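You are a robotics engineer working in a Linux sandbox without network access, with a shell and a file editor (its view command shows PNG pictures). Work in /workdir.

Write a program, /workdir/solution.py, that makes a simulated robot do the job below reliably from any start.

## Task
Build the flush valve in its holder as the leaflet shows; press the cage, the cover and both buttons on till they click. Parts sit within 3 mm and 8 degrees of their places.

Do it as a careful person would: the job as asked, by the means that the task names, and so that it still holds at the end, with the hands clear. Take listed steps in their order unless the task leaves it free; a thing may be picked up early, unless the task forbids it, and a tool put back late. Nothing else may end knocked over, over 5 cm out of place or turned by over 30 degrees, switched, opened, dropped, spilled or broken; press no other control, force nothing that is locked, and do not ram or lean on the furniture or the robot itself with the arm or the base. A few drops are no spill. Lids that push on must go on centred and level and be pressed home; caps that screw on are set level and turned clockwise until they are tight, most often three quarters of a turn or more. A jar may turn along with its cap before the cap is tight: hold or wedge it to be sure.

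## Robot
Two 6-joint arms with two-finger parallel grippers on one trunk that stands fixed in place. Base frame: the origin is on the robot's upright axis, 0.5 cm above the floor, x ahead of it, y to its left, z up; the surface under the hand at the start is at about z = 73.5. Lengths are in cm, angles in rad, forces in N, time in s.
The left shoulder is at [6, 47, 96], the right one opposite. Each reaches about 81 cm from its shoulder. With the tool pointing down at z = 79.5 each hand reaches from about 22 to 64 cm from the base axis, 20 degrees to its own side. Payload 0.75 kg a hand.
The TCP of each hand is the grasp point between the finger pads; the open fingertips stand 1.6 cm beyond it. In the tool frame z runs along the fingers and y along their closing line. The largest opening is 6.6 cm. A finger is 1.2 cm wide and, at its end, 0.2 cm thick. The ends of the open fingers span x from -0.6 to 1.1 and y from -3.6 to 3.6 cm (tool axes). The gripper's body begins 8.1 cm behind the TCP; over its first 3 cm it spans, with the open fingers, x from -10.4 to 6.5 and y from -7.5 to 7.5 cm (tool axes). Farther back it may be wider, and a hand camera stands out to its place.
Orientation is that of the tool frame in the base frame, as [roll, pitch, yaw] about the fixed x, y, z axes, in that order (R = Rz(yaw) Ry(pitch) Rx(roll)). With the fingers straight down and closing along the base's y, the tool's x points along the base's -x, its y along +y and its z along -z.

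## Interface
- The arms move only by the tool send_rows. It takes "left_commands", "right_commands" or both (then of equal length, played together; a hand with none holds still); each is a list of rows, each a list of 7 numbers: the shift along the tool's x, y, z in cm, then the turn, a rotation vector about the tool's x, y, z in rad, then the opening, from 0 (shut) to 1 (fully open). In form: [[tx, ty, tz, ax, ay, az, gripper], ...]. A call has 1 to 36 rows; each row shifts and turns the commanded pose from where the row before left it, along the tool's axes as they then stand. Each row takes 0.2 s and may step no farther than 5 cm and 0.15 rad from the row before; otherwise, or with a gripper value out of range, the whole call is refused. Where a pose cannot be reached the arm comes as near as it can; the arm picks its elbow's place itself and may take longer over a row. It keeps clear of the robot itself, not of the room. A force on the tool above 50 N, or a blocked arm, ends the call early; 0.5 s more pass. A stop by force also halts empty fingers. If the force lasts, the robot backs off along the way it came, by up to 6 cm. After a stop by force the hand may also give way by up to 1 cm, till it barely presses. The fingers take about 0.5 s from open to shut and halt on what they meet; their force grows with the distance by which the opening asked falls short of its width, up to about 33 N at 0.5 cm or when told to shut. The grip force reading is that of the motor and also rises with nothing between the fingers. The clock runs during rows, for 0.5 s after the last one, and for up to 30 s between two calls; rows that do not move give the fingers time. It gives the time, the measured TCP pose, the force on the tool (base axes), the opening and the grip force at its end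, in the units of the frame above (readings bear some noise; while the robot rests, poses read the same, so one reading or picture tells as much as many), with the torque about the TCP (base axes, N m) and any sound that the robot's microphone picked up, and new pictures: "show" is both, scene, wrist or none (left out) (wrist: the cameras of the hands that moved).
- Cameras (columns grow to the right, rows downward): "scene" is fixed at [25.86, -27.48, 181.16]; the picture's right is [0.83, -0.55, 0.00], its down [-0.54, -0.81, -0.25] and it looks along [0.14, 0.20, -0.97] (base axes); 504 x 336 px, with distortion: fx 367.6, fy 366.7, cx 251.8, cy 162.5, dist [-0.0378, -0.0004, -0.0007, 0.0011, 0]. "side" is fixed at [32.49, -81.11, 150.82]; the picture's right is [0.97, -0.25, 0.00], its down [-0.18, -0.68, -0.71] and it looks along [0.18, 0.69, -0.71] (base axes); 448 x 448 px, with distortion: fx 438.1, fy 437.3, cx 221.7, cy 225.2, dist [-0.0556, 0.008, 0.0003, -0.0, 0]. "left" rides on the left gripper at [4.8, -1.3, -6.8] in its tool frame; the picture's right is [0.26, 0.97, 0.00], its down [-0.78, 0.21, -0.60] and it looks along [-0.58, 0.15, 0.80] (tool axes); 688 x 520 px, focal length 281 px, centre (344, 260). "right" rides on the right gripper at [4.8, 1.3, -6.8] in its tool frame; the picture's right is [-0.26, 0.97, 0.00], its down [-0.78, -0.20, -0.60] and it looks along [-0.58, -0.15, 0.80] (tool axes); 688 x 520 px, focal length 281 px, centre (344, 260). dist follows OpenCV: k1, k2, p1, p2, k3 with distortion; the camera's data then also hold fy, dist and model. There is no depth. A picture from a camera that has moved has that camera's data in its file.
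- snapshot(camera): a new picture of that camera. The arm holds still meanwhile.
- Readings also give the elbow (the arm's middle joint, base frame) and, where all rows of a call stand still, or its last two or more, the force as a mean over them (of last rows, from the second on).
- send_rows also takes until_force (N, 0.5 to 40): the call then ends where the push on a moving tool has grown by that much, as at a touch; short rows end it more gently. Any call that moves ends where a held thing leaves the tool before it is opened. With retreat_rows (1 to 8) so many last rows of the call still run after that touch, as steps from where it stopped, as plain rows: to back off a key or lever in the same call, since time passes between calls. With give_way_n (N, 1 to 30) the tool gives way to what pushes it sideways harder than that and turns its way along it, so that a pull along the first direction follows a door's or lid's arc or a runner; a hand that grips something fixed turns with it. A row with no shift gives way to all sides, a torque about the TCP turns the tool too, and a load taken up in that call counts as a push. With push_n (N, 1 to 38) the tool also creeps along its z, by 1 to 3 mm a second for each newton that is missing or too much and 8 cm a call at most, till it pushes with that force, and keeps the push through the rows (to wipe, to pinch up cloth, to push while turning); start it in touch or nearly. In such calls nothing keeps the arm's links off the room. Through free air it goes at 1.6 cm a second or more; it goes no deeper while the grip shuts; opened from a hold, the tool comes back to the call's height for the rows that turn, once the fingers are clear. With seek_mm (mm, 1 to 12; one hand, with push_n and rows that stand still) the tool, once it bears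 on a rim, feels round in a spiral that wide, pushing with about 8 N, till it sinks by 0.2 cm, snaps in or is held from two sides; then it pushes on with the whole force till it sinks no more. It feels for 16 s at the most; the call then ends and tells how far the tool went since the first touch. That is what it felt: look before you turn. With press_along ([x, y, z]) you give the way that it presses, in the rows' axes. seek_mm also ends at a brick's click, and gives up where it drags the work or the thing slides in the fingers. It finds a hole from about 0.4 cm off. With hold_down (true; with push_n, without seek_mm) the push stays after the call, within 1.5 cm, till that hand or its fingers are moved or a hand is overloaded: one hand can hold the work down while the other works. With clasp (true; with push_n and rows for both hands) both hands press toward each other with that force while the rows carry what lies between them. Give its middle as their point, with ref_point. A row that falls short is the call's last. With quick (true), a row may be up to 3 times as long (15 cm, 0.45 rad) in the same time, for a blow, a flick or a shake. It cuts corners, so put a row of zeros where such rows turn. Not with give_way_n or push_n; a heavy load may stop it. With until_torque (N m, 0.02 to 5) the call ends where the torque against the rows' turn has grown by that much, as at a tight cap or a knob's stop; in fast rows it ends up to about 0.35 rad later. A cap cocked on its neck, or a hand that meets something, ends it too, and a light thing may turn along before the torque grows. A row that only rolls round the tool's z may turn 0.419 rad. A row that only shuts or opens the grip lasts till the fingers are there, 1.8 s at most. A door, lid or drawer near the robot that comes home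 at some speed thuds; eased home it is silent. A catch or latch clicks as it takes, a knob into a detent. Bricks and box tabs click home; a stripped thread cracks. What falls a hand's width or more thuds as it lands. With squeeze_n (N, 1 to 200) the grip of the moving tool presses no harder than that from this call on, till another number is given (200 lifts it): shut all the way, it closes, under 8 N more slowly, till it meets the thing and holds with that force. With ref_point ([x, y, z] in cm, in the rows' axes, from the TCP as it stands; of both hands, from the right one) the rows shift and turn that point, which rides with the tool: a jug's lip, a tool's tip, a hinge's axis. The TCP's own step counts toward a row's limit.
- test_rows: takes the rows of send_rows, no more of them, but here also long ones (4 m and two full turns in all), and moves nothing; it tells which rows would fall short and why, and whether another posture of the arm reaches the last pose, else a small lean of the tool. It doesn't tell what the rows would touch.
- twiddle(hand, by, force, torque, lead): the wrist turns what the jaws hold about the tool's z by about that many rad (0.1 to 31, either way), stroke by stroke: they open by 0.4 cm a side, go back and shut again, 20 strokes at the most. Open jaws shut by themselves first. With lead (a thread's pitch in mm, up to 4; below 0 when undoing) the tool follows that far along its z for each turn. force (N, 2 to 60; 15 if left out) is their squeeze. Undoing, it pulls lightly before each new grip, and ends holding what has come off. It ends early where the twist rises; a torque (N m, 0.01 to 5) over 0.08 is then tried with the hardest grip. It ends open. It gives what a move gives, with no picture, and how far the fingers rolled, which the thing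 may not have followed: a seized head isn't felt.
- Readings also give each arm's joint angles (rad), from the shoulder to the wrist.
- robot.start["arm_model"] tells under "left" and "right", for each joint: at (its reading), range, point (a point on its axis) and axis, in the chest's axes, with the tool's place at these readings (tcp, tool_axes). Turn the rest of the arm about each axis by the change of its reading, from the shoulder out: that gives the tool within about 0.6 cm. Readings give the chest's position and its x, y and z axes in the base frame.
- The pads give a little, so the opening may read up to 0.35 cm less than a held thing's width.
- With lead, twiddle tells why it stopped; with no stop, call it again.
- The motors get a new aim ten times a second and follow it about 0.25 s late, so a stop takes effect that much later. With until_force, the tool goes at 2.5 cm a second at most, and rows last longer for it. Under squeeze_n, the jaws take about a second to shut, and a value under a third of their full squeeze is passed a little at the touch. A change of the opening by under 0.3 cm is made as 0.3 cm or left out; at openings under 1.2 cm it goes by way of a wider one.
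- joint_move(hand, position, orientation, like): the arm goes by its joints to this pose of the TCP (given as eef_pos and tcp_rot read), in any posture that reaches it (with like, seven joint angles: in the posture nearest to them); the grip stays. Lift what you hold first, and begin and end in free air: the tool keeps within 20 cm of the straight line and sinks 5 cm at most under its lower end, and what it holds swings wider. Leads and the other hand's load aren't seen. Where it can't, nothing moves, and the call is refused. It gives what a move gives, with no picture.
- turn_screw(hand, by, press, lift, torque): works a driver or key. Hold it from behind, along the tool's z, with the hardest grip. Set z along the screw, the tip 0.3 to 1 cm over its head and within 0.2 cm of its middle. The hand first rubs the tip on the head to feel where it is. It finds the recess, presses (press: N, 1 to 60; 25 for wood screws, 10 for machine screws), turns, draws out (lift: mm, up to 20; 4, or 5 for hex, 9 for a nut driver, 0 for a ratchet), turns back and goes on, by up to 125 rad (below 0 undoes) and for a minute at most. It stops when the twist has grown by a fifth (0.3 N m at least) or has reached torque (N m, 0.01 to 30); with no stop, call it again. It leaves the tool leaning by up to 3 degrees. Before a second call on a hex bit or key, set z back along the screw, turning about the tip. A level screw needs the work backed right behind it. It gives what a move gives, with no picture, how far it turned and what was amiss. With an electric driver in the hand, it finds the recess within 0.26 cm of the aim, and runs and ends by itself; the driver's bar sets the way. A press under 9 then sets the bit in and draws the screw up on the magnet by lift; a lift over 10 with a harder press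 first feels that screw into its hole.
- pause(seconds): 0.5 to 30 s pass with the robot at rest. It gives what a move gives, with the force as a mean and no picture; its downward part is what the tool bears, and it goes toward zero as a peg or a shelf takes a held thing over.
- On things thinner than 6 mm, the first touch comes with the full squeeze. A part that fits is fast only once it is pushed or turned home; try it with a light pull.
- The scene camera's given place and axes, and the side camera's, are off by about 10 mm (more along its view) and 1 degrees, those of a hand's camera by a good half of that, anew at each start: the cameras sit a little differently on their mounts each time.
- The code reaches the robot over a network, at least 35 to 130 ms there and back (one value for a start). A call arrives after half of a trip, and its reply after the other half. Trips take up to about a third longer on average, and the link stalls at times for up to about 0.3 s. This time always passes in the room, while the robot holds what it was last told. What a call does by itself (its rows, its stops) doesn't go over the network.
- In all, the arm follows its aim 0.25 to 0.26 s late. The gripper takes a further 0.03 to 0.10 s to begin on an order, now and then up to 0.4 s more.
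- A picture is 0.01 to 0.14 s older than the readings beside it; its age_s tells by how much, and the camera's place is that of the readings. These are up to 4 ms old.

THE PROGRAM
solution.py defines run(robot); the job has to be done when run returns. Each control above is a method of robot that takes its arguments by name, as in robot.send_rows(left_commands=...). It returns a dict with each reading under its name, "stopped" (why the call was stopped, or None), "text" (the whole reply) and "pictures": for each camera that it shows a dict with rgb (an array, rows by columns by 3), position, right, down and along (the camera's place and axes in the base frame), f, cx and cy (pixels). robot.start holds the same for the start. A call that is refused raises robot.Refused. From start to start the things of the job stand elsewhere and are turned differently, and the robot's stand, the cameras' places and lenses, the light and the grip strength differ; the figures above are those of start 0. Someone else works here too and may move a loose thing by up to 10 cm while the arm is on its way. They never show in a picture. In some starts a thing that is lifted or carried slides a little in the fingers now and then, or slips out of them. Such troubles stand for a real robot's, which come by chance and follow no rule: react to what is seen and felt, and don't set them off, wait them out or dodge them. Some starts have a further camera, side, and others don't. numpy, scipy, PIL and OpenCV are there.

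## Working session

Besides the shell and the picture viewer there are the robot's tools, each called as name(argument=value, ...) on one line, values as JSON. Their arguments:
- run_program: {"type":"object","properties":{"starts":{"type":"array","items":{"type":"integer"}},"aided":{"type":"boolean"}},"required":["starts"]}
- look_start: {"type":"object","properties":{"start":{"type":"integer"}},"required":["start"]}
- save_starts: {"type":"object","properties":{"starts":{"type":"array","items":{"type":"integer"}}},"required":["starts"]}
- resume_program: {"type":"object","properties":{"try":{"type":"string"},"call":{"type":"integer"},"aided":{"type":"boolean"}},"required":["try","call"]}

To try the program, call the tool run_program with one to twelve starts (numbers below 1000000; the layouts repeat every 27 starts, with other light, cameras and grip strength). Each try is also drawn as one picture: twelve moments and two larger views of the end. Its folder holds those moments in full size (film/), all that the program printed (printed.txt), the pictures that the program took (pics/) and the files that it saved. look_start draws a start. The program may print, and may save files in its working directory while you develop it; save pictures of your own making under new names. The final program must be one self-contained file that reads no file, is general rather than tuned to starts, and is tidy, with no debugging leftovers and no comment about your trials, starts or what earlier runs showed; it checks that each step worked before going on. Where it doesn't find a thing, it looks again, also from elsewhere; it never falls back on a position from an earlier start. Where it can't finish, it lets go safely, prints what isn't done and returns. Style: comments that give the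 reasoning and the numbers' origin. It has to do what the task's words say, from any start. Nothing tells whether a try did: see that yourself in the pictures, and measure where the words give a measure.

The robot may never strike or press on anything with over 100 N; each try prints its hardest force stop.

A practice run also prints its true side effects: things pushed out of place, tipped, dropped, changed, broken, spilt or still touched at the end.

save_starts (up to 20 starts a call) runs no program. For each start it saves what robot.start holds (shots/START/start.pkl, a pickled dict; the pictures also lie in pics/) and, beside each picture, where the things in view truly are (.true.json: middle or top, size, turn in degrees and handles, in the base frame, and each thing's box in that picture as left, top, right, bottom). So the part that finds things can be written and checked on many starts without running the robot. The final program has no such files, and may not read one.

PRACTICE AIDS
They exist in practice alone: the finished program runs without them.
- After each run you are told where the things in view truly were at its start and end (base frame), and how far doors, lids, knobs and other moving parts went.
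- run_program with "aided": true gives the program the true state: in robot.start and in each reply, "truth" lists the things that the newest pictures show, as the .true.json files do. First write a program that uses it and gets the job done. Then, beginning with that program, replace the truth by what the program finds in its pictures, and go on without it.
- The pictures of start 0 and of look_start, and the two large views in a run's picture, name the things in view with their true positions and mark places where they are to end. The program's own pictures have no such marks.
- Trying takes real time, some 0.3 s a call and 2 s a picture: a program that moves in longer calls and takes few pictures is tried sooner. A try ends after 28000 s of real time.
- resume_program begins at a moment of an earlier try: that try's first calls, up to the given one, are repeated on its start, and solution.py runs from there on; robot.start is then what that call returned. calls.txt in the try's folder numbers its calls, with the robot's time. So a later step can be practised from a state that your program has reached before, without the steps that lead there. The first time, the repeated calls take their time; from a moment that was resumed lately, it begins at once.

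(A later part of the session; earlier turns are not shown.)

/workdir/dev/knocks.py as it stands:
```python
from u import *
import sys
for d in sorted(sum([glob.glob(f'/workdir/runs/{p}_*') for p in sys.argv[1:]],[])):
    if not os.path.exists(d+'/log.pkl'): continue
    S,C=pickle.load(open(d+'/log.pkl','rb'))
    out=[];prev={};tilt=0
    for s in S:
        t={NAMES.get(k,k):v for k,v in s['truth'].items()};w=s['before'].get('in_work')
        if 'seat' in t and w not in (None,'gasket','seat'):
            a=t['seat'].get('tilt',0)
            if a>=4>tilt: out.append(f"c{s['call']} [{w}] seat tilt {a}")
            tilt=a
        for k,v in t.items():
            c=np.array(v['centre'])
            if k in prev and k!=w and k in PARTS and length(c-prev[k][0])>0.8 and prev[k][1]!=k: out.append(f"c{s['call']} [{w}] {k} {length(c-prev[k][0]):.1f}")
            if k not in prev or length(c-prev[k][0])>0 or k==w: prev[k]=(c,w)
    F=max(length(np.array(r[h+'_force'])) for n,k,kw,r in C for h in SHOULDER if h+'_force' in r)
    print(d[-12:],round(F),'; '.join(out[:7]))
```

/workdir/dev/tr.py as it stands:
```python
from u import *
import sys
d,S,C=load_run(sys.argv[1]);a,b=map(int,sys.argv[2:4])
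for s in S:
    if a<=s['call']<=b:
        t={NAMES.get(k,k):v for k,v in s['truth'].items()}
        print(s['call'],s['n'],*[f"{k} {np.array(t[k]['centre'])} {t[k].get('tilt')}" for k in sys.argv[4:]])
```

run_program(starts=[456,457,459,460,461,462,463,464,465,466,467,468], aided=true)

```text
start 456: the program ran to its end; ended at 1261 s after 822 calls; force stops 0; side effects: none; picture: runs/047_start456/film.png
truly, at the start (base frame, cm): tank gasket middle [30.2, 12.1, 74.2], turned -13.0 degrees; valve seat middle [48.6, 34.5, 79.4], turned -60.0 degrees; valve seal middle [59.0, 11.9, 74.2], turned -11.0 degrees; lift tube middle [60.6, 5.8, 77.3], turned 17.0 degrees; green float middle [47.2, 44.1, 74.6], turned 19.0 degrees; blue float middle [40.4, 16.1, 75.0], turned 91.0 degrees; overflow pipe middle [66.7, -22.5, 79.6], turned -66.0 degrees; overflow funnel middle [61.6, -35.4, 75.0], turned -3.0 degrees; valve cage middle [50.5, -40.0, 76.2], turned -152.0 degrees; top cover middle [52.4, -25.7, 74.8], turned 80.0 degrees; big button middle [55.0, -14.0, 74.4], turned 112.0 degrees; small button middle [44.3, -34.6, 74.4], turned -20.0 degrees
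truly, at the end (base frame, cm): tank gasket middle [51.2, 3.2, 77.5], turned -65.0 degrees; valve seat middle [51.3, 1.2, 81.6], turned -86.0 degrees; valve seal middle [51.2, 3.2, 79.6], turned -148.0 degrees; lift tube middle [51.2, 3.1, 83.1], turned 6.0 degrees; green float middle [51.2, 3.1, 81.6], turned -98.0 degrees; blue float middle [51.2, 3.1, 83.9], turned 17.0 degrees; overflow pipe middle [51.5, -1.9, 84.4], turned -31.0 degrees; overflow funnel middle [51.5, -1.9, 90.6], turned 102.0 degrees; valve cage middle [51.2, 3.1, 83.0], turned -131.0 degrees; top cover middle [51.3, 1.1, 87.9], turned -86.0 degrees; big button middle [51.1, 4.1, 89.1], turned 94.0 degrees; small button middle [51.3, 1.9, 89.1], turned 91.0 degrees
gasket: it isn't between the fingers
seat: the left arm fell short (stopped in row 8 (left hand): the held thing left the tool; the commanded pose is now the measured one)
seal: the left arm fell short (stopped in row 5 (left hand): the held thing left the tool; the commanded pose is now the measured one)
cover: the left arm fell short (stopped in row 9 (left hand): the held thing left the tool; the commanded pose is now the measured one)
The valve is built.
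822 sim 1260.60 real 2373.57 pictures 274

start 457: the program ran to its end; ended at 1145 s after 757 calls; force stops 0; side effects: none; picture: runs/047_start457/film.png
truly, at the start (base frame, cm): tank gasket middle [43.9, 19.4, 74.1], turned 178.0 degrees; valve seat middle [69.6, 43.9, 79.2], turned 89.0 degrees; valve seal middle [39.9, 9.0, 74.2], turned -4.0 degrees; lift tube middle [46.5, 37.2, 77.1], turned 155.0 degrees; green float middle [62.0, 16.6, 74.6], turned 98.0 degrees; blue float middle [36.4, 39.4, 74.9], turned -13.0 degrees; overflow pipe middle [55.0, -16.4, 79.4], turned -103.0 degrees; overflow funnel middle [62.5, -13.0, 74.9], turned 91.0 degrees; valve cage middle [32.9, 7.0, 76.1], turned 46.0 degrees; top cover middle [54.0, -4.4, 74.7], turned 99.0 degrees; big button middle [63.3, -20.8, 74.3], turned 92.0 degrees; small button middle [45.0, -9.6, 74.3], turned 112.0 degrees
truly, at the end (base frame, cm): tank gasket middle [49.8, 11.3, 77.3], turned -28.0 degrees; valve seat middle [50.0, 9.4, 81.3], turned -84.0 degrees; valve seal middle [49.8, 11.3, 79.3], turned 9.0 degrees; lift tube middle [49.8, 11.3, 82.7], turned -171.0 degrees; green float middle [49.7, 11.4, 81.3], turned 71.0 degrees; blue float middle [49.8, 11.3, 83.5], turned 110.0 degrees; overflow pipe middle [50.4, 6.4, 84.0], turned 25.0 degrees; overflow funnel middle [50.4, 6.5, 90.0], turned 134.0 degrees; valve cage middle [49.8, 11.3, 82.6], turned 50.0 degrees; top cover middle [50.0, 9.3, 87.4], turned -83.0 degrees; big button middle [49.7, 12.2, 88.5], turned 98.0 degrees; small button middle [50.0, 10.1, 88.5], turned 96.0 degrees
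gasket: it isn't between the fingers
blue float: it isn't between the fingers
cage: it seems to have locked a little off its place
cover: it seems to have locked a little off its place
Not fitted: cage, cover
757 sim 1144.60 real 2435.28 pictures 268

start 459: the program ran to its end; ended at 938 s after 650 calls; force stops 0; side effects: none; picture: runs/047_start459/film.png
truly, at the start (base frame, cm): tank gasket middle [37.9, 27.3, 74.0], turned -77.0 degrees; valve seat middle [33.5, -11.0, 79.5], turned -29.0 degrees; valve seal middle [21.2, 15.6, 74.1], turned -152.0 degrees; lift tube middle [48.9, 18.6, 77.3], turned -138.0 degrees; green float middle [43.7, 4.5, 74.5], turned -172.0 degrees; blue float middle [61.9, 26.2, 74.9], turned -7.0 degrees; overflow pipe middle [66.4, -23.4, 79.7], turned -99.0 degrees; overflow funnel middle [39.2, -47.0, 74.9], turned 74.0 degrees; valve cage middle [49.4, -49.3, 76.1], turned -70.0 degrees; top cover middle [45.5, -27.5, 74.7], turned -150.0 degrees; big button middle [46.3, -39.6, 74.2], turned -172.0 degrees; small button middle [40.7, -20.0, 74.2], turned 1.0 degrees
truly, at the end (base frame, cm): tank gasket middle [49.3, -7.6, 77.4], turned -4.0 degrees; valve seat middle [49.5, -9.7, 81.7], turned -85.0 degrees; valve seal middle [49.3, -7.6, 79.6], turned -34.0 degrees; lift tube middle [49.3, -7.7, 83.2], turned -109.0 degrees; green float middle [49.4, -7.7, 81.7], turned -91.0 degrees; blue float middle [49.3, -7.7, 84.1], turned 1.0 degrees; overflow pipe middle [49.8, -12.9, 84.6], turned -12.0 degrees; overflow funnel middle [49.7, -12.9, 91.0], turned 42.0 degrees; valve cage middle [49.3, -7.7, 83.1], turned 139.0 degrees; top cover middle [49.5, -9.8, 88.2], turned -85.0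 degrees; big button middle [49.2, -6.7, 89.4], turned 95.0 degrees; small button middle [49.4, -9.0, 89.4], turned 95.0 degrees
cover: the right arm fell short (stopped in row 7 (right hand): the held thing left the tool; the commanded pose is now the measured one)
cover: the right arm fell short (stopped in row 5 (right hand): the held thing left the tool; the commanded pose is now the measured one)
The valve is built.
650 sim 937.80 real 2076.99 pictures 230

start 460: the program ran to its end; ended at 902 s after 637 calls; force stops 0; side effects: none; picture: runs/047_start460/film.png
truly, at the start (base frame, cm): tank gasket middle [31.3, 3.4, 74.2], turned 46.0 degrees; valve seat middle [43.9, 18.5, 79.5], turned -127.0 degrees; valve seal middle [35.4, 40.4, 74.3], turned -32.0 degrees; lift tube middle [54.9, 20.1, 77.3], turned -83.0 degrees; green float middle [32.7, -7.8, 74.7], turned 17.0 degrees; blue float middle [47.7, 31.8, 75.1], turned -3.0 degrees; overflow pipe middle [44.4, -26.8, 79.7], turned -77.0 degrees; overflow funnel middle [48.5, -19.3, 75.1], turned 148.0 degrees; valve cage middle [56.7, -0.9, 76.3], turned 2.0 degrees; top cover middle [62.3, -13.5, 74.9], turned -71.0 degrees; big button middle [52.6, -40.2, 74.4], turned -23.0 degrees; small button middle [56.3, -28.0, 74.4], turned -168.0 degrees
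truly, at the end (base frame, cm): tank gasket middle [47.8, -0.3, 77.5], turned -23.0 degrees; valve seat middle [47.9, -2.1, 81.6], turned -88.0 degrees; valve seal middle [47.8, -0.2, 79.6], turned -87.0 degrees; lift tube middle [47.8, -0.2, 83.1], turned 135.0 degrees; green float middle [47.7, -0.2, 81.6], turned -13.0 degrees; blue float middle [47.8, -0.2, 83.9], turned -124.0 degrees; overflow pipe middle [48.0, -5.2, 84.4], turned 33.0 degrees; overflow funnel middle [48.0, -5.1, 90.6], turned 96.0 degrees; valve cage middle [47.8, -0.2, 83.0], turned 135.0 degrees; top cover middle [47.9, -2.2, 87.9], turned -88.0 degrees; big button middle [47.8, 0.7, 89.0], turned 94.0 degrees; small button middle [47.9, -1.5, 89.0], turned -88.0 degrees
seal: the left arm fell short (stopped in row 9 (left hand): the held thing left the tool; the commanded pose is now the measured one)
The valve is built.
637 sim 902.00 real 1942.57 pictures 225

start 461: the program ran to its end; ended at 821 s after 568 calls; force stops 0; side effects: none; picture: runs/047_start461/film.png
truly, at the start (base frame, cm): tank gasket middle [31.3, -4.9, 74.1], turned 113.0 degrees; valve seat middle [34.1, 13.8, 79.3], turned -169.0 degrees; valve seal middle [57.3, -4.7, 74.2], turned -164.0 degrees; lift tube middle [44.3, 4.8, 77.2], turned 63.0 degrees; green float middle [39.0, -10.7, 74.6], turned 158.0 degrees; blue float middle [55.4, 5.5, 75.0], turned -127.0 degrees; overflow pipe middle [48.7, -30.4, 79.5], turned -84.0 degrees; overflow funnel middle [55.1, -27.7, 75.0], turned 38.0 degrees; valve cage middle [58.0, -39.6, 76.1], turned 155.0 degrees; top cover middle [52.8, -17.7, 74.8], turned 104.0 degrees; big button middle [65.3, -48.2, 74.3], turned 107.0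 degrees; small button middle [34.4, -35.0, 74.3], turned 62.0 degrees
truly, at the end (base frame, cm): tank gasket middle [49.1, -4.3, 77.4], turned 132.0 degrees; valve seat middle [49.0, -6.2, 81.4], turned -93.0 degrees; valve seal middle [49.1, -4.3, 79.4], turned -141.0 degrees; lift tube middle [49.1, -4.3, 82.9], turned -54.0 degrees; green float middle [49.1, -4.3, 81.4], turned -99.0 degrees; blue float middle [49.1, -4.4, 83.7], turned -165.0 degrees; overflow pipe middle [48.8, -9.3, 84.2], turned -109.0 degrees; overflow funnel middle [48.8, -9.3, 90.3], turned -55.0 degrees; valve cage middle [49.1, -4.3, 82.8], turned -48.0 degrees; top cover middle [49.0, -6.3, 87.6], turned -93.0 degrees; big button middle [49.2, -3.4, 88.8], turned -94.0 degrees; small button middle [49.0, -5.6, 88.8], turned 87.0 degrees
The valve is built.
568 sim 821.40 real 1642.64 pictures 210

start 462: the program ran to its end; ended at 884 s after 570 calls; force stops 0; side effects: none; picture: runs/047_start462/film.png
truly, at the start (base frame, cm): tank gasket middle [58.5, 19.2, 74.5], turned -105.0 degrees; valve seat middle [35.0, 3.9, 79.7], turned 108.0 degrees; valve seal middle [55.6, -9.9, 74.6], turned -169.0 degrees; lift tube middle [50.6, 32.3, 77.6], turned 90.0 degrees; green float middle [56.8, 45.1, 75.0], turned -175.0 degrees; blue float middle [47.8, 46.5, 75.4], turned 110.0 degrees; overflow pipe middle [45.7, -10.8, 79.9], turned -65.0 degrees; overflow funnel middle [34.5, -22.3, 75.4], turned -174.0 degrees; valve cage middle [62.7, 3.3, 76.5], turned -167.0 degrees; top cover middle [60.7, -34.8, 75.1], turned 111.0 degrees; big button middle [40.6, -7.5, 74.7], turned -137.0 degrees; small button middle [64.3, -5.0, 74.7], turned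 -6.0 degrees
truly, at the end (base frame, cm): tank gasket middle [53.7, 7.4, 77.8], turned 165.0 degrees; valve seat middle [53.5, 5.5, 81.8], turned -95.0 degrees; valve seal middle [53.6, 7.4, 79.9], turned 155.0 degrees; lift tube middle [53.7, 7.3, 83.2], turned 107.0 degrees; green float middle [53.7, 7.3, 81.8], turned 51.0 degrees; blue float middle [53.7, 7.3, 84.1], turned 15.0 degrees; overflow pipe middle [53.2, 2.4, 84.6], turned -101.0 degrees; overflow funnel middle [53.3, 2.4, 90.6], turned 103.0 degrees; valve cage middle [53.7, 7.3, 83.1], turned -140.0 degrees; top cover middle [53.5, 5.3, 88.0], turned -95.0 degrees; big button middle [53.8, 8.3, 89.1], turned -96.0 degrees; small button middle [53.6, 6.1, 89.1], turned -96.0 degrees
small button: it isn't between the fingers
The valve is built.
570 sim 883.90 real 1667.58 pictures 220

start 463: the program ran to its end; ended at 966 s after 669 calls; force stops 0; side effects: none; picture: runs/047_start463/film.png
truly, at the start (base frame, cm): tank gasket middle [27.1, 19.8, 75.4], turned -39.0 degrees; valve seat middle [39.3, 16.4, 80.8], turned 123.0 degrees; valve seal middle [51.6, 43.1, 75.5], turned -26.0 degrees; lift tube middle [63.7, 21.6, 78.6], turned 36.0 degrees; green float middle [56.5, 22.4, 75.9], turned 2.0 degrees; blue float middle [33.6, 1.1, 76.3], turned 25.0 degrees; overflow pipe middle [47.9, -25.2, 81.0], turned -63.0 degrees; overflow funnel middle [54.0, -49.7, 76.3], turned 11.0 degrees; valve cage middle [55.6, -18.0, 77.5], turned -80.0 degrees; top cover middle [35.2, -9.2, 76.1], turned 25.0 degrees; big button middle [45.7, -13.3, 75.6], turned -136.0 degrees; small button middle [35.8, -19.5, 75.6], turned 151.0 degrees
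truly, at the end (base frame, cm): tank gasket middle [47.4, -0.9, 78.8], turned -120.0 degrees; valve seat middle [47.3, -2.9, 82.9], turned -90.0 degrees; valve seal middle [47.3, -0.9, 80.9], turned -35.0 degrees; lift tube middle [47.4, -0.9, 84.4], turned 24.0 degrees; green float middle [47.5, -0.9, 82.9], turned 24.0 degrees; blue float middle [47.4, -1.0, 85.3], turned 108.0 degrees; overflow pipe middle [47.3, -6.1, 85.8], turned -32.0 degrees; overflow funnel middle [47.4, -6.1, 92.0], turned 142.0 degrees; valve cage middle [47.4, -1.0, 84.3], turned -135.0 degrees; top cover middle [47.4, -3.0, 89.3], turned -90.0 degrees; big button middle [47.4, 0.0, 90.5], turned 90.0 degrees; small button middle [47.4, -2.3, 90.5], turned -91.0 degrees
gasket: it isn't between the fingers
seat: the gasket may be out of its place
The valve is built.
669 sim 966.00 real 1931.30 pictures 236

start 464: the program ran to its end; ended at 945 s after 644 calls; force stops 0; side effects: none; picture: runs/047_start464/film.png
truly, at the start (base frame, cm): tank gasket middle [56.8, 21.6, 74.7], turned 14.0 degrees; valve seat middle [32.3, 39.0, 80.1], turned 69.0 degrees; valve seal middle [55.7, 52.3, 74.8], turned 98.0 degrees; lift tube middle [50.4, 30.4, 77.9], turned 2.0 degrees; green float middle [57.5, 6.6, 75.2], turned -32.0 degrees; blue float middle [39.9, 24.8, 75.6], turned -47.0 degrees; overflow pipe middle [66.3, -11.6, 80.2], turned -102.0 degrees; overflow funnel middle [49.7, -32.9, 75.6], turned -31.0 degrees; valve cage middle [48.9, -14.2, 76.8], turned 21.0 degrees; top cover middle [25.1, -0.9, 75.4], turned -21.0 degrees; big button middle [45.8, -3.5, 74.9], turned -134.0 degrees; small button middle [63.7, -3.6, 74.9], turned 124.0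 degrees; valve leaflet middle [76.9, 21.4, 86.8], turned -92.0 degrees
truly, at the end (base frame, cm): tank gasket middle [47.2, 9.4, 78.1], turned -84.0 degrees; valve seat middle [47.5, 7.4, 82.2], turned -84.0 degrees; valve seal middle [47.3, 9.3, 80.2], turned 34.0 degrees; lift tube middle [47.3, 9.4, 83.7], turned 39.0 degrees; green float middle [47.2, 9.4, 82.2], turned -39.0 degrees; blue float middle [47.2, 9.4, 84.6], turned -88.0 degrees; overflow pipe middle [47.8, 4.3, 85.1], turned 2.0 degrees; overflow funnel middle [47.8, 4.3, 91.3], turned -175.0 degrees; valve cage middle [47.3, 9.4, 83.6], turned -130.0 degrees; top cover middle [47.5, 7.3, 88.6], turned -84.0 degrees; big button middle [47.2, 10.3, 89.8], turned 95.0 degrees; small button middle [47.4, 8.1, 89.8], turned -86.0 degrees
funnel: the right arm fell short (stopped in row 6 (right hand): the held thing left the tool; the commanded pose is now the measured one)
small button: it isn't between the fingers
The valve is built.
644 sim 944.60 real 1840.45 pictures 225

start 465: the program ran to its end; ended at 1036 s after 665 calls; force stops 0; side effects: none; picture: runs/047_start465/film.png
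truly, at the start (base frame, cm): tank gasket middle [52.1, 10.6, 74.3], turned -83.0 degrees; valve seat middle [42.9, 29.8, 79.5], turned -5.0 degrees; valve seal middle [59.5, 33.1, 74.4], turned 74.0 degrees; lift tube middle [41.7, 1.2, 77.4], turned 75.0 degrees; green float middle [58.2, -21.7, 74.8], turned -49.0 degrees; blue float middle [66.6, 30.4, 75.2], turned 135.0 degrees; overflow pipe middle [47.4, -34.6, 79.7], turned -87.0 degrees; overflow funnel middle [32.8, -22.4, 75.2], turned 50.0 degrees; valve cage middle [64.0, -33.1, 76.3], turned 144.0 degrees; top cover middle [27.1, -31.5, 75.0], turned 96.0 degrees; big button middle [45.4, -44.2, 74.5], turned -164.0 degrees; small button middle [38.9, -16.4, 74.5], turned -166.0 degrees
truly, at the end (base frame, cm): tank gasket middle [49.9, -4.2, 77.6], turned -57.0 degrees; valve seat middle [49.8, -6.0, 81.6], turned -94.0 degrees; valve seal middle [49.9, -4.2, 79.6], turned 97.0 degrees; lift tube middle [50.0, -4.2, 83.0], turned 72.0 degrees; green float middle [50.0, -4.1, 81.6], turned 35.0 degrees; blue float middle [50.0, -4.2, 83.9], turned 71.0 degrees; overflow pipe middle [49.5, -9.1, 84.3], turned 40.0 degrees; overflow funnel middle [49.5, -9.1, 90.3], turned -16.0 degrees; valve cage middle [49.9, -4.2, 82.9], turned -50.0 degrees; top cover middle [49.8, -6.2, 87.7], turned -94.0 degrees; big button middle [50.0, -3.3, 88.8], turned -95.0 degrees; small button middle [49.8, -5.4, 88.8], turned -94.0 degrees
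big button: the right arm fell short (stopped in row 15 (right hand): the held thing left the tool; the commanded pose is now the measured one)
big button: it isn't between the fingers
The valve is built.
665 sim 1035.60 real 1949.10 pictures 233

start 466: the program ran to its end; ended at 895 s after 588 calls; force stops 0; side effects: none; picture: runs/047_start466/film.png
truly, at the start (base frame, cm): tank gasket middle [27.8, 3.5, 74.2], turned 164.0 degrees; valve seat middle [47.8, 27.7, 79.6], turned 72.0 degrees; valve seal middle [42.5, -13.9, 74.3], turned -110.0 degrees; lift tube middle [37.2, 41.6, 77.4], turned -145.0 degrees; green float middle [66.9, 28.4, 74.7], turned -149.0 degrees; blue float middle [37.3, 9.9, 75.1], turned -1.0 degrees; overflow pipe middle [49.4, -11.8, 79.8], turned -54.0 degrees; overflow funnel middle [54.5, -41.4, 75.1], turned 122.0 degrees; valve cage middle [57.8, -10.2, 76.3], turned 116.0 degrees; top cover middle [31.4, -28.0, 74.9], turned -37.0 degrees; big button middle [38.8, -1.1, 74.4], turned -130.0 degrees; small button middle [48.5, -17.0, 74.4], turned 5.0 degrees
truly, at the end (base frame, cm): tank gasket middle [48.3, 2.4, 77.6], turned -163.0 degrees; valve seat middle [48.4, 0.4, 81.8], turned -89.0 degrees; valve seal middle [48.3, 2.4, 79.7], turned -100.0 degrees; lift tube middle [48.3, 2.4, 83.4], turned -114.0 degrees; green float middle [48.3, 2.3, 81.9], turned 173.0 degrees; blue float middle [48.3, 2.4, 84.3], turned 68.0 degrees; overflow pipe middle [48.5, -2.8, 84.7], turned 49.0 degrees; overflow funnel middle [48.5, -2.7, 91.0], turned -143.0 degrees; valve cage middle [48.3, 2.3, 83.2], turned 48.0 degrees; top cover middle [48.4, 0.2, 88.3], turned -88.0 degrees; big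 button middle [48.3, 3.3, 89.5], turned -89.0 degrees; small button middle [48.4, 1.0, 89.5], turned 92.0 degrees
The valve is built.
588 sim 895.10 real 1707.79 pictures 210

start 467: the program ran to its end; ended at 812 s after 579 calls; force stops 0; side effects: none; picture: runs/047_start467/film.png
truly, at the start (base frame, cm): tank gasket middle [30.6, -2.2, 75.1], turned 46.0 degrees; valve seat middle [42.3, 3.5, 80.2], turned -93.0 degrees; valve seal middle [43.5, 29.1, 75.2], turned 126.0 degrees; lift tube middle [50.1, 26.2, 78.1], turned 167.0 degrees; green float middle [56.9, 20.2, 75.6], turned 12.0 degrees; blue float middle [70.4, 34.0, 76.0], turned 29.0 degrees; overflow pipe middle [46.6, -27.9, 80.4], turned -117.0 degrees; overflow funnel middle [63.8, -5.2, 76.0], turned 139.0 degrees; valve cage middle [58.2, -16.0, 77.1], turned 125.0 degrees; top cover middle [63.5, -38.7, 75.7], turned -73.0 degrees; big button middle [43.4, -15.0, 75.3], turned 46.0 degrees; small button middle [39.2, -8.0, 75.3], turned -40.0 degrees
truly, at the end (base frame, cm): tank gasket middle [49.8, 1.4, 78.3], turned -20.0 degrees; valve seat middle [49.9, -0.5, 82.2], turned -86.0 degrees; valve seal middle [49.8, 1.3, 80.3], turned 127.0 degrees; lift tube middle [49.8, 1.4, 83.6], turned 85.0 degrees; green float middle [49.8, 1.3, 82.2], turned -44.0 degrees; blue float middle [49.8, 1.3, 84.5], turned -13.0 degrees; overflow pipe middle [50.1, -3.5, 84.9], turned -129.0 degrees; overflow funnel middle [50.1, -3.4, 90.8], turned 158.0 degrees; valve cage middle [49.8, 1.4, 83.5], turned -132.0 degrees; top cover middle [49.9, -0.6, 88.3], turned -86.0 degrees; big button middle [49.7, 2.2, 89.3], turned -85.0 degrees; small button middle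 [49.9, 0.1, 89.3], turned -86.0 degrees
The valve is built.
579 sim 811.60 real 1595.33 pictures 221

start 468: the program ran to its end; ended at 937 s after 631 calls; force stops 0; side effects: none; picture: runs/047_start468/film.png
truly, at the start (base frame, cm): tank gasket middle [33.7, 2.5, 73.5], turned -141.0 degrees; valve seat middle [39.9, 18.3, 78.7], turned 88.0 degrees; valve seal middle [61.4, 11.0, 73.6], turned -33.0 degrees; lift tube middle [54.1, 32.5, 76.6], turned -2.0 degrees; green float middle [64.7, 41.3, 74.0], turned -57.0 degrees; blue float middle [63.2, 25.0, 74.4], turned 10.0 degrees; overflow pipe middle [51.6, -22.9, 78.9], turned -92.0 degrees; overflow funnel middle [27.2, -12.1, 74.4], turned 110.0 degrees; valve cage middle [53.0, -14.3, 75.5], turned 36.0 degrees; top cover middle [45.0, -14.3, 74.1], turned -83.0 degrees; big button middle [43.6, 7.6, 73.7], turned -15.0 degrees; small button middle [62.5, -11.2, 73.7], turned -115.0 degrees
truly, at the end (base frame, cm): tank gasket middle [52.9, 3.5, 76.8], turned -163.0 degrees; valve seat middle [52.9, 1.5, 80.9], turned -89.0 degrees; valve seal middle [52.9, 3.4, 78.9], turned -60.0 degrees; lift tube middle [52.9, 3.4, 82.3], turned -167.0 degrees; green float middle [52.9, 3.4, 80.9], turned -75.0 degrees; blue float middle [52.9, 3.4, 83.2], turned 4.0 degrees; overflow pipe middle [53.0, -1.6, 83.7], turned -119.0 degrees; overflow funnel middle [53.0, -1.5, 89.8], turned 36.0 degrees; valve cage middle [52.9, 3.4, 82.2], turned -134.0 degrees; top cover middle [52.9, 1.4, 87.1], turned -88.0 degrees; big button middle [52.9, 4.4, 88.3], turned -89.0 degrees; small button middle [52.9, 2.2, 88.3], turned 91.0 degrees
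gasket: it isn't between the fingers
The valve is built.
631 sim 937.20 real 2132.83 pictures 221
```

```bash
cd /workdir && W=150 dev/lg 047_start457 0 2000 '^[0-9]+ (#|settle|sink|travel|aim)' | sed -n '/== cage/,/== funnel/p' | head -120
```

```text
360 == cage
360 plan cage left tilt 80 stops 0 costs 0.53 1.58
367 gap 4.82 expected 4.92 21.30
369 in hand change [-0.8 -0.2 -1.3 0.1 0.5 -0.8] 4.82
374 error [-1.2 -1.9 88.7 -0.3 -0.3 0.5] [-0.2 -1.8 88.4 -0.6 -0.6 0.9]
378 error [0.5 0.6 75.2 -0. -0.1 0. ] [0.7 0.3 74.3 -0.2 -0.1 -0.3]
383 error [1.7 -2.1 54.9 -0.9 -0.7 0.8] [2.3 -2.1 54.3 -1.3 -0.2 0.6]
390 error [-0.9 -0.5 16.6 -0.3 0.2 0.3] [-1.1 -0.7 16. -1. 0.9 -0.2]
398 error [-0.9 0.8 2.5 0.5 -0.3 0.5] [-1. 0.3 1.8 -0.3 0.6 0.2]
408 error [0. -0.2 2. 0.3 -0.2 0. ] [0.6 -0.4 1.8 0. -0.3 -0.6]
420 !! {'heard': 'snap'}
422 in hand change [1. 0.5 -0. 0.3 -0.8 -2.7] 4.79
423 error [-0.1 0.2 -5.9 0.2 0.1 0.2] [1.2 0.4 -5.8 0.1 -0.2 -2.8]
428 placed [6.4 4.3] [1.1 0.4 -4.8 0.5 -0.9 -3.1]
428 == pipe
428 plan pipe right tilt 70 stops 0 costs 0.02 0.44
435 gap 2.32 expected 2.45 20.70
442 in hand change [0.1 -0.3 -1.8 -0.7 -0.7 -0. ] 2.32
443 error [-2.7 -9.5 53.6 -2.4 0.4 0. ] [-1.8 -10.2 53.2 -3.6 -0.8 -0. ]
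447 in hand change [-1.6 0.9 -1.2 0.5 0.9 -0. ] 2.32
448 error [-2.5 6.5 21.2 0.9 1.7 -0. ] [-2.6 6.5 20.2 0.6 1.6 -0. ]
456 in hand change [-2. 1.3 -0.2 0.7 1.1 -0. ] 2.32
457 error [1. 0.3 17.2 0.1 -0.4 0. ] [0.1 1. 16.7 0.3 0.1 -0. ]
462 error [-3.8 3.4 21.4 0.6 1. -0. ] [-3.8 3. 20.8 0.4 0.9 -0. ]
471 in hand change [1.4 -0.8 -0.2 -0.5 -0.9 -0. ] 2.32
472 error [0.8 -0.5 16. 0.2 -0.6 0. ] [0.3 0.1 16.1 0.3 -0.4 0. ]
477 in hand change [1.9 -1. -0.7 -0.6 -1.3 0. ] 2.32
478 error [0.3 0.7 12.3 0.5 -0.6 0. ] [0.3 0.9 12.8 0.4 -0.7 0. ]
488 in hand change [-1.3 1.3 -1.2 0.9 0.8 -0. ] 2.32
489 error [1.1 0.1 10.7 0. -0.5 0. ] [0.8 0.7 10.5 0.4 -0.5 0. ]
501 in hand change [1.4 -0.2 -0.9 -0.1 -0.8 0. ] 2.32
502 error [0.6 0.5 -0.8 0.2 -0.2 0. ] [0.5 0.8 -1.1 0.4 -0.1 0. ]
507 placed [8.1 6.2] [0.4 1. -1.3 0.5 0.1 -0. ]
507 == cover
507 plan cover right tilt 25 stops 1 costs 0.00 3.65
516 gap 4.98 expected 5.07 21.10
518 in hand change [-0.4 0.6 0.2 1.4 -0.2 0.1] 4.98
526 plan cover left tilt 10 stops 0 costs 0.00 1.65
534 gap 4.98 expected 5.07 21.00
540 error [-0.5 1.2 52.8 -0.2 0.3 -0.1] [-0.3 1.2 52.4 -1. 0.5 -0.2]
544 error [-0.2 -1. 35.8 0.2 -0.1 0. ] [-0.5 -1.5 34.7 0.3 -0.2 -0. ]
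551 error [0.8 0.1 18.8 -0. -0.1 -0. ] [0.5 -0.4 18. 0.1 0.4 -0.3]
554 error [0.1 -1.1 12.2 -0.1 0.4 -0.1] [-0.1 -1.4 11.6 -0.3 0.4 -0.3]
562 error [0.9 0.5 5.8 0. -0. -0. ] [0.9 0.7 5. -0.1 1. -0.1]
566 error [0.5 -0.7 15. -0.1 0.2 -0.1] [-0. -1.5 14.5 -0.5 0.6 -0.1]
572 in hand change [-0.4 -0.1 -0.1 -0.5 1.5 -0.4] 4.98
573 error [0.5 0.3 6.3 0.4 -0. -0.2] [1.5 0.4 5.5 0.2 0.9 -0.7]
576 in hand change [-1.2 -0.5 -0.3 -0.5 0.9 0.2] 4.98
577 error [1. -0.9 15.6 0.2 -0.1 -0.4] [-0.4 -1.7 13.8 -0.1 0.6 -0.2]
583 in hand change [-0.1 -0. 0.3 -0.6 1.3 -0.3] 4.98
584 error [1.6 1.6 5.7 0.4 -0.1 -0.4] [1.8 1.5 5.2 0.1 1.1 -0.7]
588 error [0.1 -0.5 15.6 -0.2 -0.3 0.1] [-0.4 -0.7 15.1 -0.6 0.4 0.2]
594 in hand change [-0.3 -0.1 -0. -0.6 1.6 -0.3] 4.98
595 error [1.1 0.5 5.8 0. -0.3 -0.1] [0.8 0.5 4.9 -0.4 1.2 -0.5]
598 !! {'heard': 'snap'}
600 in hand change [-0.3 -0. 0.3 -0.4 1.3 0. ] 4.98
601 error [1.2 0.9 4.2 -0. 0. 0. ] [1.7 0.6 4.3 -0.3 1.5 -0.3]
601 reseat [1.7 0.6 4.3 -0.3 1.5 -0.3]
607 in hand change [-0.5 -0.2 -0.1 -0.6 1.3 0.1] 4.98
608 error [1.7 0.9 4.7 0.1 -0.3 0.1] [1.2 0.6 4. -0.5 1.3 -0. ]
613 choose [6.9 6.9 6.9 6.9 6.7 6.5 3.9 3.8 3.6]
613 placed [6.7 6.9] [0.7 0.5 3.9 -0.4 1.6 -0.3]
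613 == funnel
```

```bash
cd /workdir && cat src/k_fit.py; dev/py dev/knocks.py 047 2>&1 | cut -c1-220
```

```text
from j_scout import *  #DEV


# ---------------------------------------------------------------------------
# Putting one held part in its place, with the other hand's camera watching.
# ---------------------------------------------------------------------------
# The middle of the flange by which the seat lies on its gasket, in the seat's frame.
FLANGE = 2.2 * UP


def jostle(world):
    """The seat only lies on its gasket, so a touch may shift and rock it with all that it carries."""
    if world.parent["seat"] == "holder":
        A = adjoint(frame(FLANGE))
        world.loosen("seat", A @ spread((0.05, 0.05, 0.01), 0.5 * DEG) @ A.T)


def check_axis(world, part, sights):
    """Makes sure of how a part in a hand or on the valve is turned round its axis, or slid along it."""
    name, parent = part.name, world.parent[part.name]
    doubt = spread((0.05, 0.05, 0.05 if part.folds else 0.15), (DEG, DEG, 5 * DEG))
    poses = world.value[name] @ np.array([frame(), *part.false_spins, *part.false_shifts])
    merits = np.array([sum(s.guess(name, P, doubt, s.solids({name}), parent).merit for s in sights) for P in poses])
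    # The right pose leads the wrong ones by about 0.1 or more.
    if merits.max() > merits[0] + 0.06:
        note("spun", name, offset(poses[0], poses[merits.argmax()])[2::3], merits[0], merits.max())  #DEV
        world.put(name, poses[merits.argmax()], doubt, parent)
        for sight in sights:
            sight.follow(name)


class Fitting:
    def __init__(self, arm, part, move):
        self.arm, self.watcher, self.part, self.move, self.world = arm, arm.other, part, move, arm.world
        self.entries = np.array(part.entries) * self.world.scale
        # Below these heights it is sure to be in each lead-in.
        self.insides = np.maximum(self.entries - part.bite, 0.25)
        self.planned_hold = inverse(arm.planner.grips(part)[move.grip])
        self.take_aim()

    def take_aim(self, guide=None):
        """Fixes the goal on the holder, so that it doesn't follow a host that the hand pushes aside."""
        world = self.world
        goal = self.part.turned_like(place_of(world, self.part), self.move.end)
        self.nose = self.part.nose * world.scale * bool(guide)
        if guide:
            top = apply(inverse(goal) @ world.pose(guide), SHAPES[guide].height * world.scale * UP)
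            goal = goal @ frame((top - self.nose) * (1, 1, 0))
        self.goal = inverse(world.pose("holder")) @ goal

    @property
    def error(self):
        """Shift of the part's nose and turn of the part, from the goal."""
        T = self.world.pose(self.part.name)
        goal = self.part.turned_like(self.world.pose("holder") @ self.goal, T)
        return offset(goal @ frame(self.nose), T @ frame(self.nose))

    @property
    def height(self):
        return self.error[2]

    @property
    def clicked(self):
        return self.part.clicks and self.part.name in self.world.clicked

    @property
    def led(self):
        """Tight rubber leans as it is pushed; a hand that leant along would only cock it more."""
        return self.part.rubber and self.part.tight and self.height < self.insides[0]

    def tool_for(self, height):
        world, part = self.world, self.part
        hold = world.value[part.name]
        if self.led:
            hold = about(apply(hold, part.shape.middle), self.planned_hold[:3, :3] @ hold[:3, :3].T) @ hold
        return world.pose("holder") @ self.goal @ frame(height * UP) @ inverse(hold)

    def look(self, shift=0.12, angle=2.5 * DEG, spin=False):
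        """Both cameras see how the part sits in the hand, given about how far it may have slid and pivoted."""
        arm = self.arm
        e0 = self.error  #DEV
        clear = [arm.check_hold(shift, angle), self.part.name in self.watcher.look().seen]
        # Rubber bends in the grip, and then matches its model less well.
        if not any(clear) and not self.part.rubber:
            raise Setback("it doesn't show clearly in the hand")
        if spin or len(self.part.false_shifts):
            check_axis(self.world, self.part, (arm.sight, self.watcher.sight))
        note("error", *(e / np.repeat([.1, DEG], 3) for e in (e0, self.error)))  #DEV
        pivoted = length(offset(self.planned_hold, self.world.value[self.part.name])[3:])
        room = hand_shapes(arm.gap)[2].distance(self.tool_for(0.8)[None], arm.planner.obstacles())[0]
        if pivoted > (8 if room < 0 and not self.led else 25) * DEG:
            raise Setback("it has turned too far in the fingers")

    def ease_and_look(self):
        self.arm.slide(self.arm.pose, push=0)
        jostle(self.world)
        self.look()

    def square(self, within):
        return length(self.error[:2]) < within and length(self.error[3:]) < 5 * DEG

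    def bring(self, hold):
        """Brings the watcher to its post and, unless it is on its way in already, the part over its place."""
        part, arm, watcher = self.part, self.arm, self.watcher
        entry, end = self.entries[0], self.move.end
        busy = [raised(end, h) @ inverse(hold) for h in (entry, 0, entry + 2.5, entry + 6.5)]
        focus = end[:3, 3] + UP * (0.6 * entry + 0.3 * part.shape.height)
        post = arm.planner.vantage(watcher.side, focus, UP, (16, 19, 22, 26, 31, 37), (30, 40, 20, 10),
                                   busy + [backed_off(busy[1])], apply(raised(end, entry), part.shape.skin[::3]))
        watcher.opening = 1.0
        early = post is not None and arm.planner.arm_gaps(watcher.side, watcher.joints_for(post)).min() > 6
        # Without a margin, the working hand is never sent away to make room for the watcher.
        early = early and watcher.try_move(post, margin=0)
        if not self.move.threaded:
            arm.move_to(busy[2], margin=3 if early else 10)
        if post is not None and not early:
            if arm.planner.arm_gaps(watcher.side, watcher.joints_for(post)).min() < 3:
                watcher.park()
            watcher.try_move(post, margin=0)

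    def sink(self, level, most, push=0, stride=0.8):
        """Lowers the part to a height or a click, pushing with up to most newtons. Gives the last push."""
        arm, astray, clicked = self.arm, length(self.error[:2]) + 0.3, self.clicked
        for _ in range(50):
            before = self.height
            # Pushed hard onto a rim, a part makes the soft arm skid sideways.
            skids = push > 12 and length(self.error[:2]) > astray
            if before < level or self.clicked != clicked or skids:
                break
            step = np.clip(before - max(level - 0.15, -0.1), 0.15, stride)
            arm.slide(self.tool_for(before - step), 0.4, push=push)
            note("sink", round(push), self.error / np.repeat([.1, DEG], 3), arm.reply[arm.side + "_force"], arm.gap)  #DEV
            lag = step - (before - self.height)
            stuck = lag > 0.7 * step
            if stuck and push >= most:
                break
            # An arm that lags bears down with about 6 N a cm, but also sideways; so its lag is
            # turned into a straight push for the next step, and slow going is met with short steps.
            push = np.clip(push + 6 * (lag - 0.05) + 3 * stuck, 0, most)
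            stride = np.clip(2 * (step - lag), 0.2, 0.8)
        return push

    def back_out(self, entry):
        self.arm.slide(raised(self.arm.pose, max(entry + 1.3 - self.height, 0.5)))
        jostle(self.world)

    def check_guide(self):
        """A failed try may have pushed the guide aside. In its place, it matches with a merit of about 0.6."""
        fits = [arm.sight.fits[self.part.guide] for arm in (self.arm, self.watcher)]
        note("guide", np.array([(fit.merit * 10, fit.amount) for fit in fits]).ravel())  #DEV
        if max((fit.merit for fit in fits if fit.amount > 30), default=1) < 0.55:
            raise Setback(f"the {self.part.guide} may be out of its place")

    def enter(self):
        """Gets the part past its lead-ins. The arm scatters by a millimetre, so it may take some tries."""
        arm, failures = self.arm, 0
        while self.height > self.insides[-1] and not self.clicked:
            k = np.argmax(self.height > self.insides)
            entry, inside, guide = self.entries[k], self.insides[k], None if k else self.part.guide
            depth = max(entry - 0.52, 0.18)
            self.take_aim(guide)
            self.sink(entry + 1, 8)
            self.look(0.05, 1.5 * DEG, spin=failures > 0)
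            if failures and guide:
                self.check_guide()
            self.take_aim(guide)
            nose = apply(self.world.value[self.part.name], self.nose)
            arm.settle(self.tool_for(min(entry + 0.35, self.height)), nose)
            self.sink(depth, 4)
            self.ease_and_look()
            # If it is stuck although centred, the fit is a tight one and wants a firm push.
            # Only rubber and catches need their full force right at the lead-in.
            if self.height > inside and self.square(0.1 + 0.02 * failures):
                firm = 14 + failures * (4 if self.part.rubber or self.part.clicks else 1)
                self.sink(depth - 0.05, min(firm, HARDEST_PUSH), push=6, stride=0.2)
                self.ease_and_look()
            if self.height > inside and not self.clicked:
                failures += 1
                if failures > 7:
                    raise Setback("it doesn't go in")
                self.back_out(entry)

    def press_home(self, forces):
        """Presses in rounds, each harder, and looks between them: the part may have slid in the fingers."""
        part, arm = self.part, self.arm
        for most in forces:
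            self.take_aim()
            hold = self.world.value[part.name]
            # Under a hard push the pads and the gasket give by up to 3 mm.
            push = self.sink(-0.35 if part.clicks else 0.12, most, stride=0.25 if part.tight else 0.8)
            if not part.clicks and self.height < 0.12:
                arm.slide(self.tool_for(self.height - 0.15), push=push + 3)
            self.ease_and_look()
            if self.clicked or not part.clicks and self.height < 0.17:
                return
            # Once the fingers slide on it, a harder push would only make them skid down its side.
            if part.top and offset(hold, self.world.value[part.name])[2] > 0.2:
                return
            if part.clicks and not self.square(0.15):
                # Drawn back a little, a jammed part comes free and can be squared up.
                arm.slide(self.tool_for(self.height + 0.4), push=0)

    def try_pull(self):
        """A click between two calls goes unheard. But a locked part that is lifted takes the loose valve along."""
        world, part = self.world, self.part
        names, doubt = {"seat", part.host}, spread(0.08, DEG)
        before = {name: inverse(world.pose("holder")) @ world.pose(name) for name in (part.name, *names)}
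        higher = raised(self.arm.pose, 0.7)
        # With the valve hanging from it, the soft arm only rises once it pulls with a few newtons.
        for pull in range(0, 10, 2):
            if self.height < 0.5:
                self.arm.slide(higher, 0.4, push=-pull)
        self.look()
        lift = inverse(world.pose("holder")) @ world.pose(part.name) @ inverse(before[part.name])
        stayed, came = (np.mean([sight.guess(name, motion @ before[name], doubt, sight.solids(names), "holder").merit
                                 for name in names for sight in (self.arm.sight, self.watcher.sight)])
                        for motion in (frame(), lift))
        note("pull", self.height, stayed, came)  #DEV
        if came > stayed + 0.03:
            world.clicked.add(part.name)

    def reseat_valve(self):
        """A locked part that is off its goal has taken the whole valve along. Let go so, that would jam askew."""
        if self.height > 0.3 or not self.square(0.6):
            note("reseat", self.error / np.repeat([.1, DEG], 3))  #DEV
            self.arm.slide(self.tool_for(self.height), 0.4, push=0)
            self.sink(0.1, 6)
            self.ease_and_look()

    def run(self):
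        self.bring(self.world.value[self.part.name])
        self.look(spin=True)
        if self.move.threaded and not self.clicked:
            if abs(self.error[5]) > 10 * DEG:
                self.back_out(self.entries[0])
            elif self.part.clicks and self.height < 0.25:
                self.try_pull()
        self.enter()
        if not self.clicked:
            # A loose part that hangs is mostly just wedged by the hand, and drops home once it
            # is let go. Tight rubber stays where it is, and can then be taken with flat fingers.
            hard = self.move.threaded or self.part.tight and not self.part.rubber
            self.press_home((20, 28, HARDEST_PUSH) if hard else (14 if self.part.tight else 10,))
        if self.clicked:
            self.reseat_valve()

    def run_from_above(self):
        """Presses the part home with the fingers on its top; this takes no friction, as a push by the grip does."""
        world, part, arm = self.world, self.part, self.arm

        def over_top():
            T = part.turned_like(world.pose(part.name), self.move.end)
            return T @ arm.planner.grips(self.move.kind)[self.move.grip]

        arm.opening = 2 * self.move.kind.half_widths[self.move.grip] * world.scale / WIDEST
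        arm.move_to(backed_off(over_top()))
        self.bring(inverse(over_top()) @ self.move.end)
        for height in (1, 0):
            arm.look()
            self.watcher.look()
            arm.slide(raised(over_top(), height), 0.6)
        arm.settle(over_top())
        arm.slide(raised(over_top(), -HOVER), 0.3, push=1)
        before = world.value[part.name]
        world.hand_over(part.name, arm.side)
        try:
            # It may stand 2 mm higher than it looks; the click or the force ends the push.
            self.sink(-0.6 if part.clicks else -0.3, HARDEST_PUSH, push=3, stride=0.25)
            arm.slide(arm.pose, push=0)
        finally:
            # It has followed the fingers down, but its lead-in has kept it from following them sideways.
            world.hand_over(part.name, part.carrier)
            world.value[part.name] = before @ frame(UP * offset(before, world.value[part.name])[2])
        arm.slide(raised(arm.pose, 1), 0.6)
        arm.back_off(0.7)
047_start456 31 
047_start457 26 
047_start459 41 
047_start460 33 
047_start461 17 c59 [gasket] seal 3.3; c61 [gasket] seal 23.6; c69 [seat] seal 4.0
047_start462 29 
047_start463 30 c99 [seat] gasket 1.0
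047_start464 27 
047_start465 40 
047_start466 25 c64 [gasket] cage 3.1; c66 [gasket] cage 29.3; c73 [seat] cage 4.1
047_start467 22 
047_start468 26 
```

```bash
cd /workdir && cat dev/replay.py | head -60; cat dev/debug_tail.py | head -80; ls runs/047_start457 | head; dev/py dev/tr.py 047_start457 395 432 cage seat
```

```text
"""replays the survey of an unaided run from its saved pictures"""
from u import *
import j_scout,g_sight,i_arm,builtins
from j_scout import *
builtins.note=lambda *a:None
def replay(run,shot):
    d=sorted(glob.glob(f'/workdir/runs/*{run}'))[-1]
    fs=[f for f in sorted(glob.glob(d+'/pics/*.json'),key=lambda f:int(os.path.basename(f).split('_')[0])) if not os.path.basename(f).startswith('000')]
    def pic(f):
        j=json.load(open(f));j['rgb']=cv2.imread(f[:-4]+'png')[:,:,::-1];return j
    class R:
        start=pickle.load(open(f'/workdir/shots/{shot}/start.pkl','rb'))
        def snapshot(s,camera):
            f=fs.pop(0);assert camera in f;return dict(pictures={camera:pic(f)})
    for h in SHOULDER: R.start['pictures'][h]=pic(d+f'/pics/000_{h}.json')
    def move_to(s,T,margin=0): s.world.gap[s.side]=s.opening*6.6
    Arm.move_to=move_to
    w=World();pl=Planner(w);arms={}
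    for h in SHOULDER: arms[h]=Arm(R(),pl,arms,h)
    sights=[];rd=Sight.read
    def read(s,*a,**k): rd(s,*a,**k);sights.append(s);print(len(sights)%10,s.side[0],[(n,w.pose(n)[:2,3].round(),round(s.fits[n].merit,2),round(s.fits[n].amount),n in s.seen,n in w.missing,round(w.trust[n],2)) for n in s.fits if n=='big button'])
    Sight.read=read
    sc=Scout(w,pl,arms);sc.survey(R.start);sc.find(set(PARTS));Sight.read=rd;pickle.dump(sights,open("/tmp/sights.pkl","wb"))
    print({n:sum(n in s.seen for s in sights[-10:]) for n in PARTS})
if __name__=='__main__': replay(*sys.argv[1:])


# ======================= development only =======================
import pickle, time, traceback, os, sys
np.set_printoptions(precision=2, suppress=True, linewidth=220)
LOG = []
STATE = dict(calls=0, t=0.0, pics=0, truth={})
T0 = time.time()
def note(*a):
    LOG.append(" ".join((f"{STATE['calls']} " + ' '.join(str(np.round(x, 1)) if isinstance(x, np.ndarray) else f'{x:.2f}' if isinstance(x, (float, np.floating)) else str(x) for x in a)).replace("[ ", "[").split()))
class Spy:
    def __init__(s, robot): s.robot = robot; s.start = robot.start; s.Refused = robot.Refused
    def __getattr__(s, k):
        def f(**kw):
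            STATE['calls'] += 1
            r = getattr(s.robot, k)(**kw)
            STATE['t'] = r.get('time_s', STATE['t'])
            for t in r.get('truth', []): STATE['truth'][t['name']] = t
            extra = {n: v for n, v in r.items() if v and not n.startswith(('left', 'right', 'chest')) and n not in ('text', 'time_s', 'truth', 'pictures', 'taken', 'stops so far')}
            if extra: note('   !!', extra)
            CALLS.append((STATE['calls'], k, kw, {n: v for n, v in r.items() if n not in ('pictures',)}))
            return r
        return f
CALLS = []
SIGHTS = []
def _snap(w): return {k: (v.copy() if hasattr(v, 'copy') else v) for k, v in w.__dict__.items()}
_review, _search = Sight.review, Sight.search
def review(self, *a, **k):
    before = _snap(self.world)
    out = _review(self, *a, **k)
    n = len(SIGHTS)
    cv2.imwrite(f's{n:03d}.jpg', self.picture.rgb[:, :, ::-1], [cv2.IMWRITE_JPEG_QUALITY, 97, cv2.IMWRITE_JPEG_SAMPLING_FACTOR, cv2.IMWRITE_JPEG_SAMPLING_FACTOR_444])
    after = _snap(self.world); after.pop('cov')
    SIGHTS.append(dict(n=n, call=STATE['calls'], camera=self.camera, f=self.picture.f, centre=self.picture.centre, before=before, after=after, truth=dict(STATE['truth']),
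                       pix={k: f._pixels()[0].astype(np.float32) for k, f in self.fits.items() if f.support}, sup={k: (f.support, f.surprise, f.amount) for k, f in self.fits.items() if f.support}))
    note(f'   #{n}', self.camera[0], len(self.seen), ' '.join(f"{k}:{f.support:.2f}/{f.surprise:.1f}" for k, f in self.fits.items() if f.support and f.amount > 30 and (f.merit < .4 or f.surprise > 4.5 or self.world.parent[k] in SHOULDER)))
    return out
def search(self, *a):
    m = set(self.world.missing); t = time.time(); _search(self, *a)
    if m - self.world.missing: note('   found', [(n, round(float(self.world.trust[n]), 2)) for n in m - self.world.missing], 'missing', len(self.world.missing) if len(self.world.missing) > 3 else self.world.missing, time.time() - t)
Sight.review, Sight.search = review, search
_run = run
def run(robot):
    try:
        _run(Spy(robot))
    except Exception:
        note(traceback.format_exc()); print(traceback.format_exc()[-600:])
    note('sim', STATE['t'], 'real', time.time() - T0, 'pictures', len(SIGHTS))
    print(LOG[-1])
    open('log.txt', 'w').write('\n'.join(LOG) + '\n')
    pickle.dump((SIGHTS, CALLS), open('log.pkl', 'wb'))
calls.txt
film
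film.png
log.pkl
log.txt
pics
printed.txt
s000.jpg
s001.jpg
s002.jpg
397 159 cage [49.7 11.4 82.7] 1 seat [50.   9.5 81.3] 0
398 160 cage [49.7 11.4 82.7] 1 seat [50.   9.5 81.3] 0
407 161 cage [49.7 11.5 82.7] 1 seat [49.9  9.5 81.3] 0
408 162 cage [49.7 11.5 82.7] 1 seat [49.9  9.5 81.3] 0
422 163 cage [49.7 11.4 82.6] 0 seat [49.9  9.6 81.3] 0
423 164 cage [49.7 11.4 82.6] 0 seat [49.9  9.6 81.3] 0
427 165 cage [49.8 11.4 82.6] 0 seat [50.   9.5 81.3] 0
428 166 cage [49.8 11.4 82.6] 0 seat [50.   9.5 81.3] 0
430 167 cage [49.8 11.4 82.6] 0 seat [50.   9.5 81.3] 0
```

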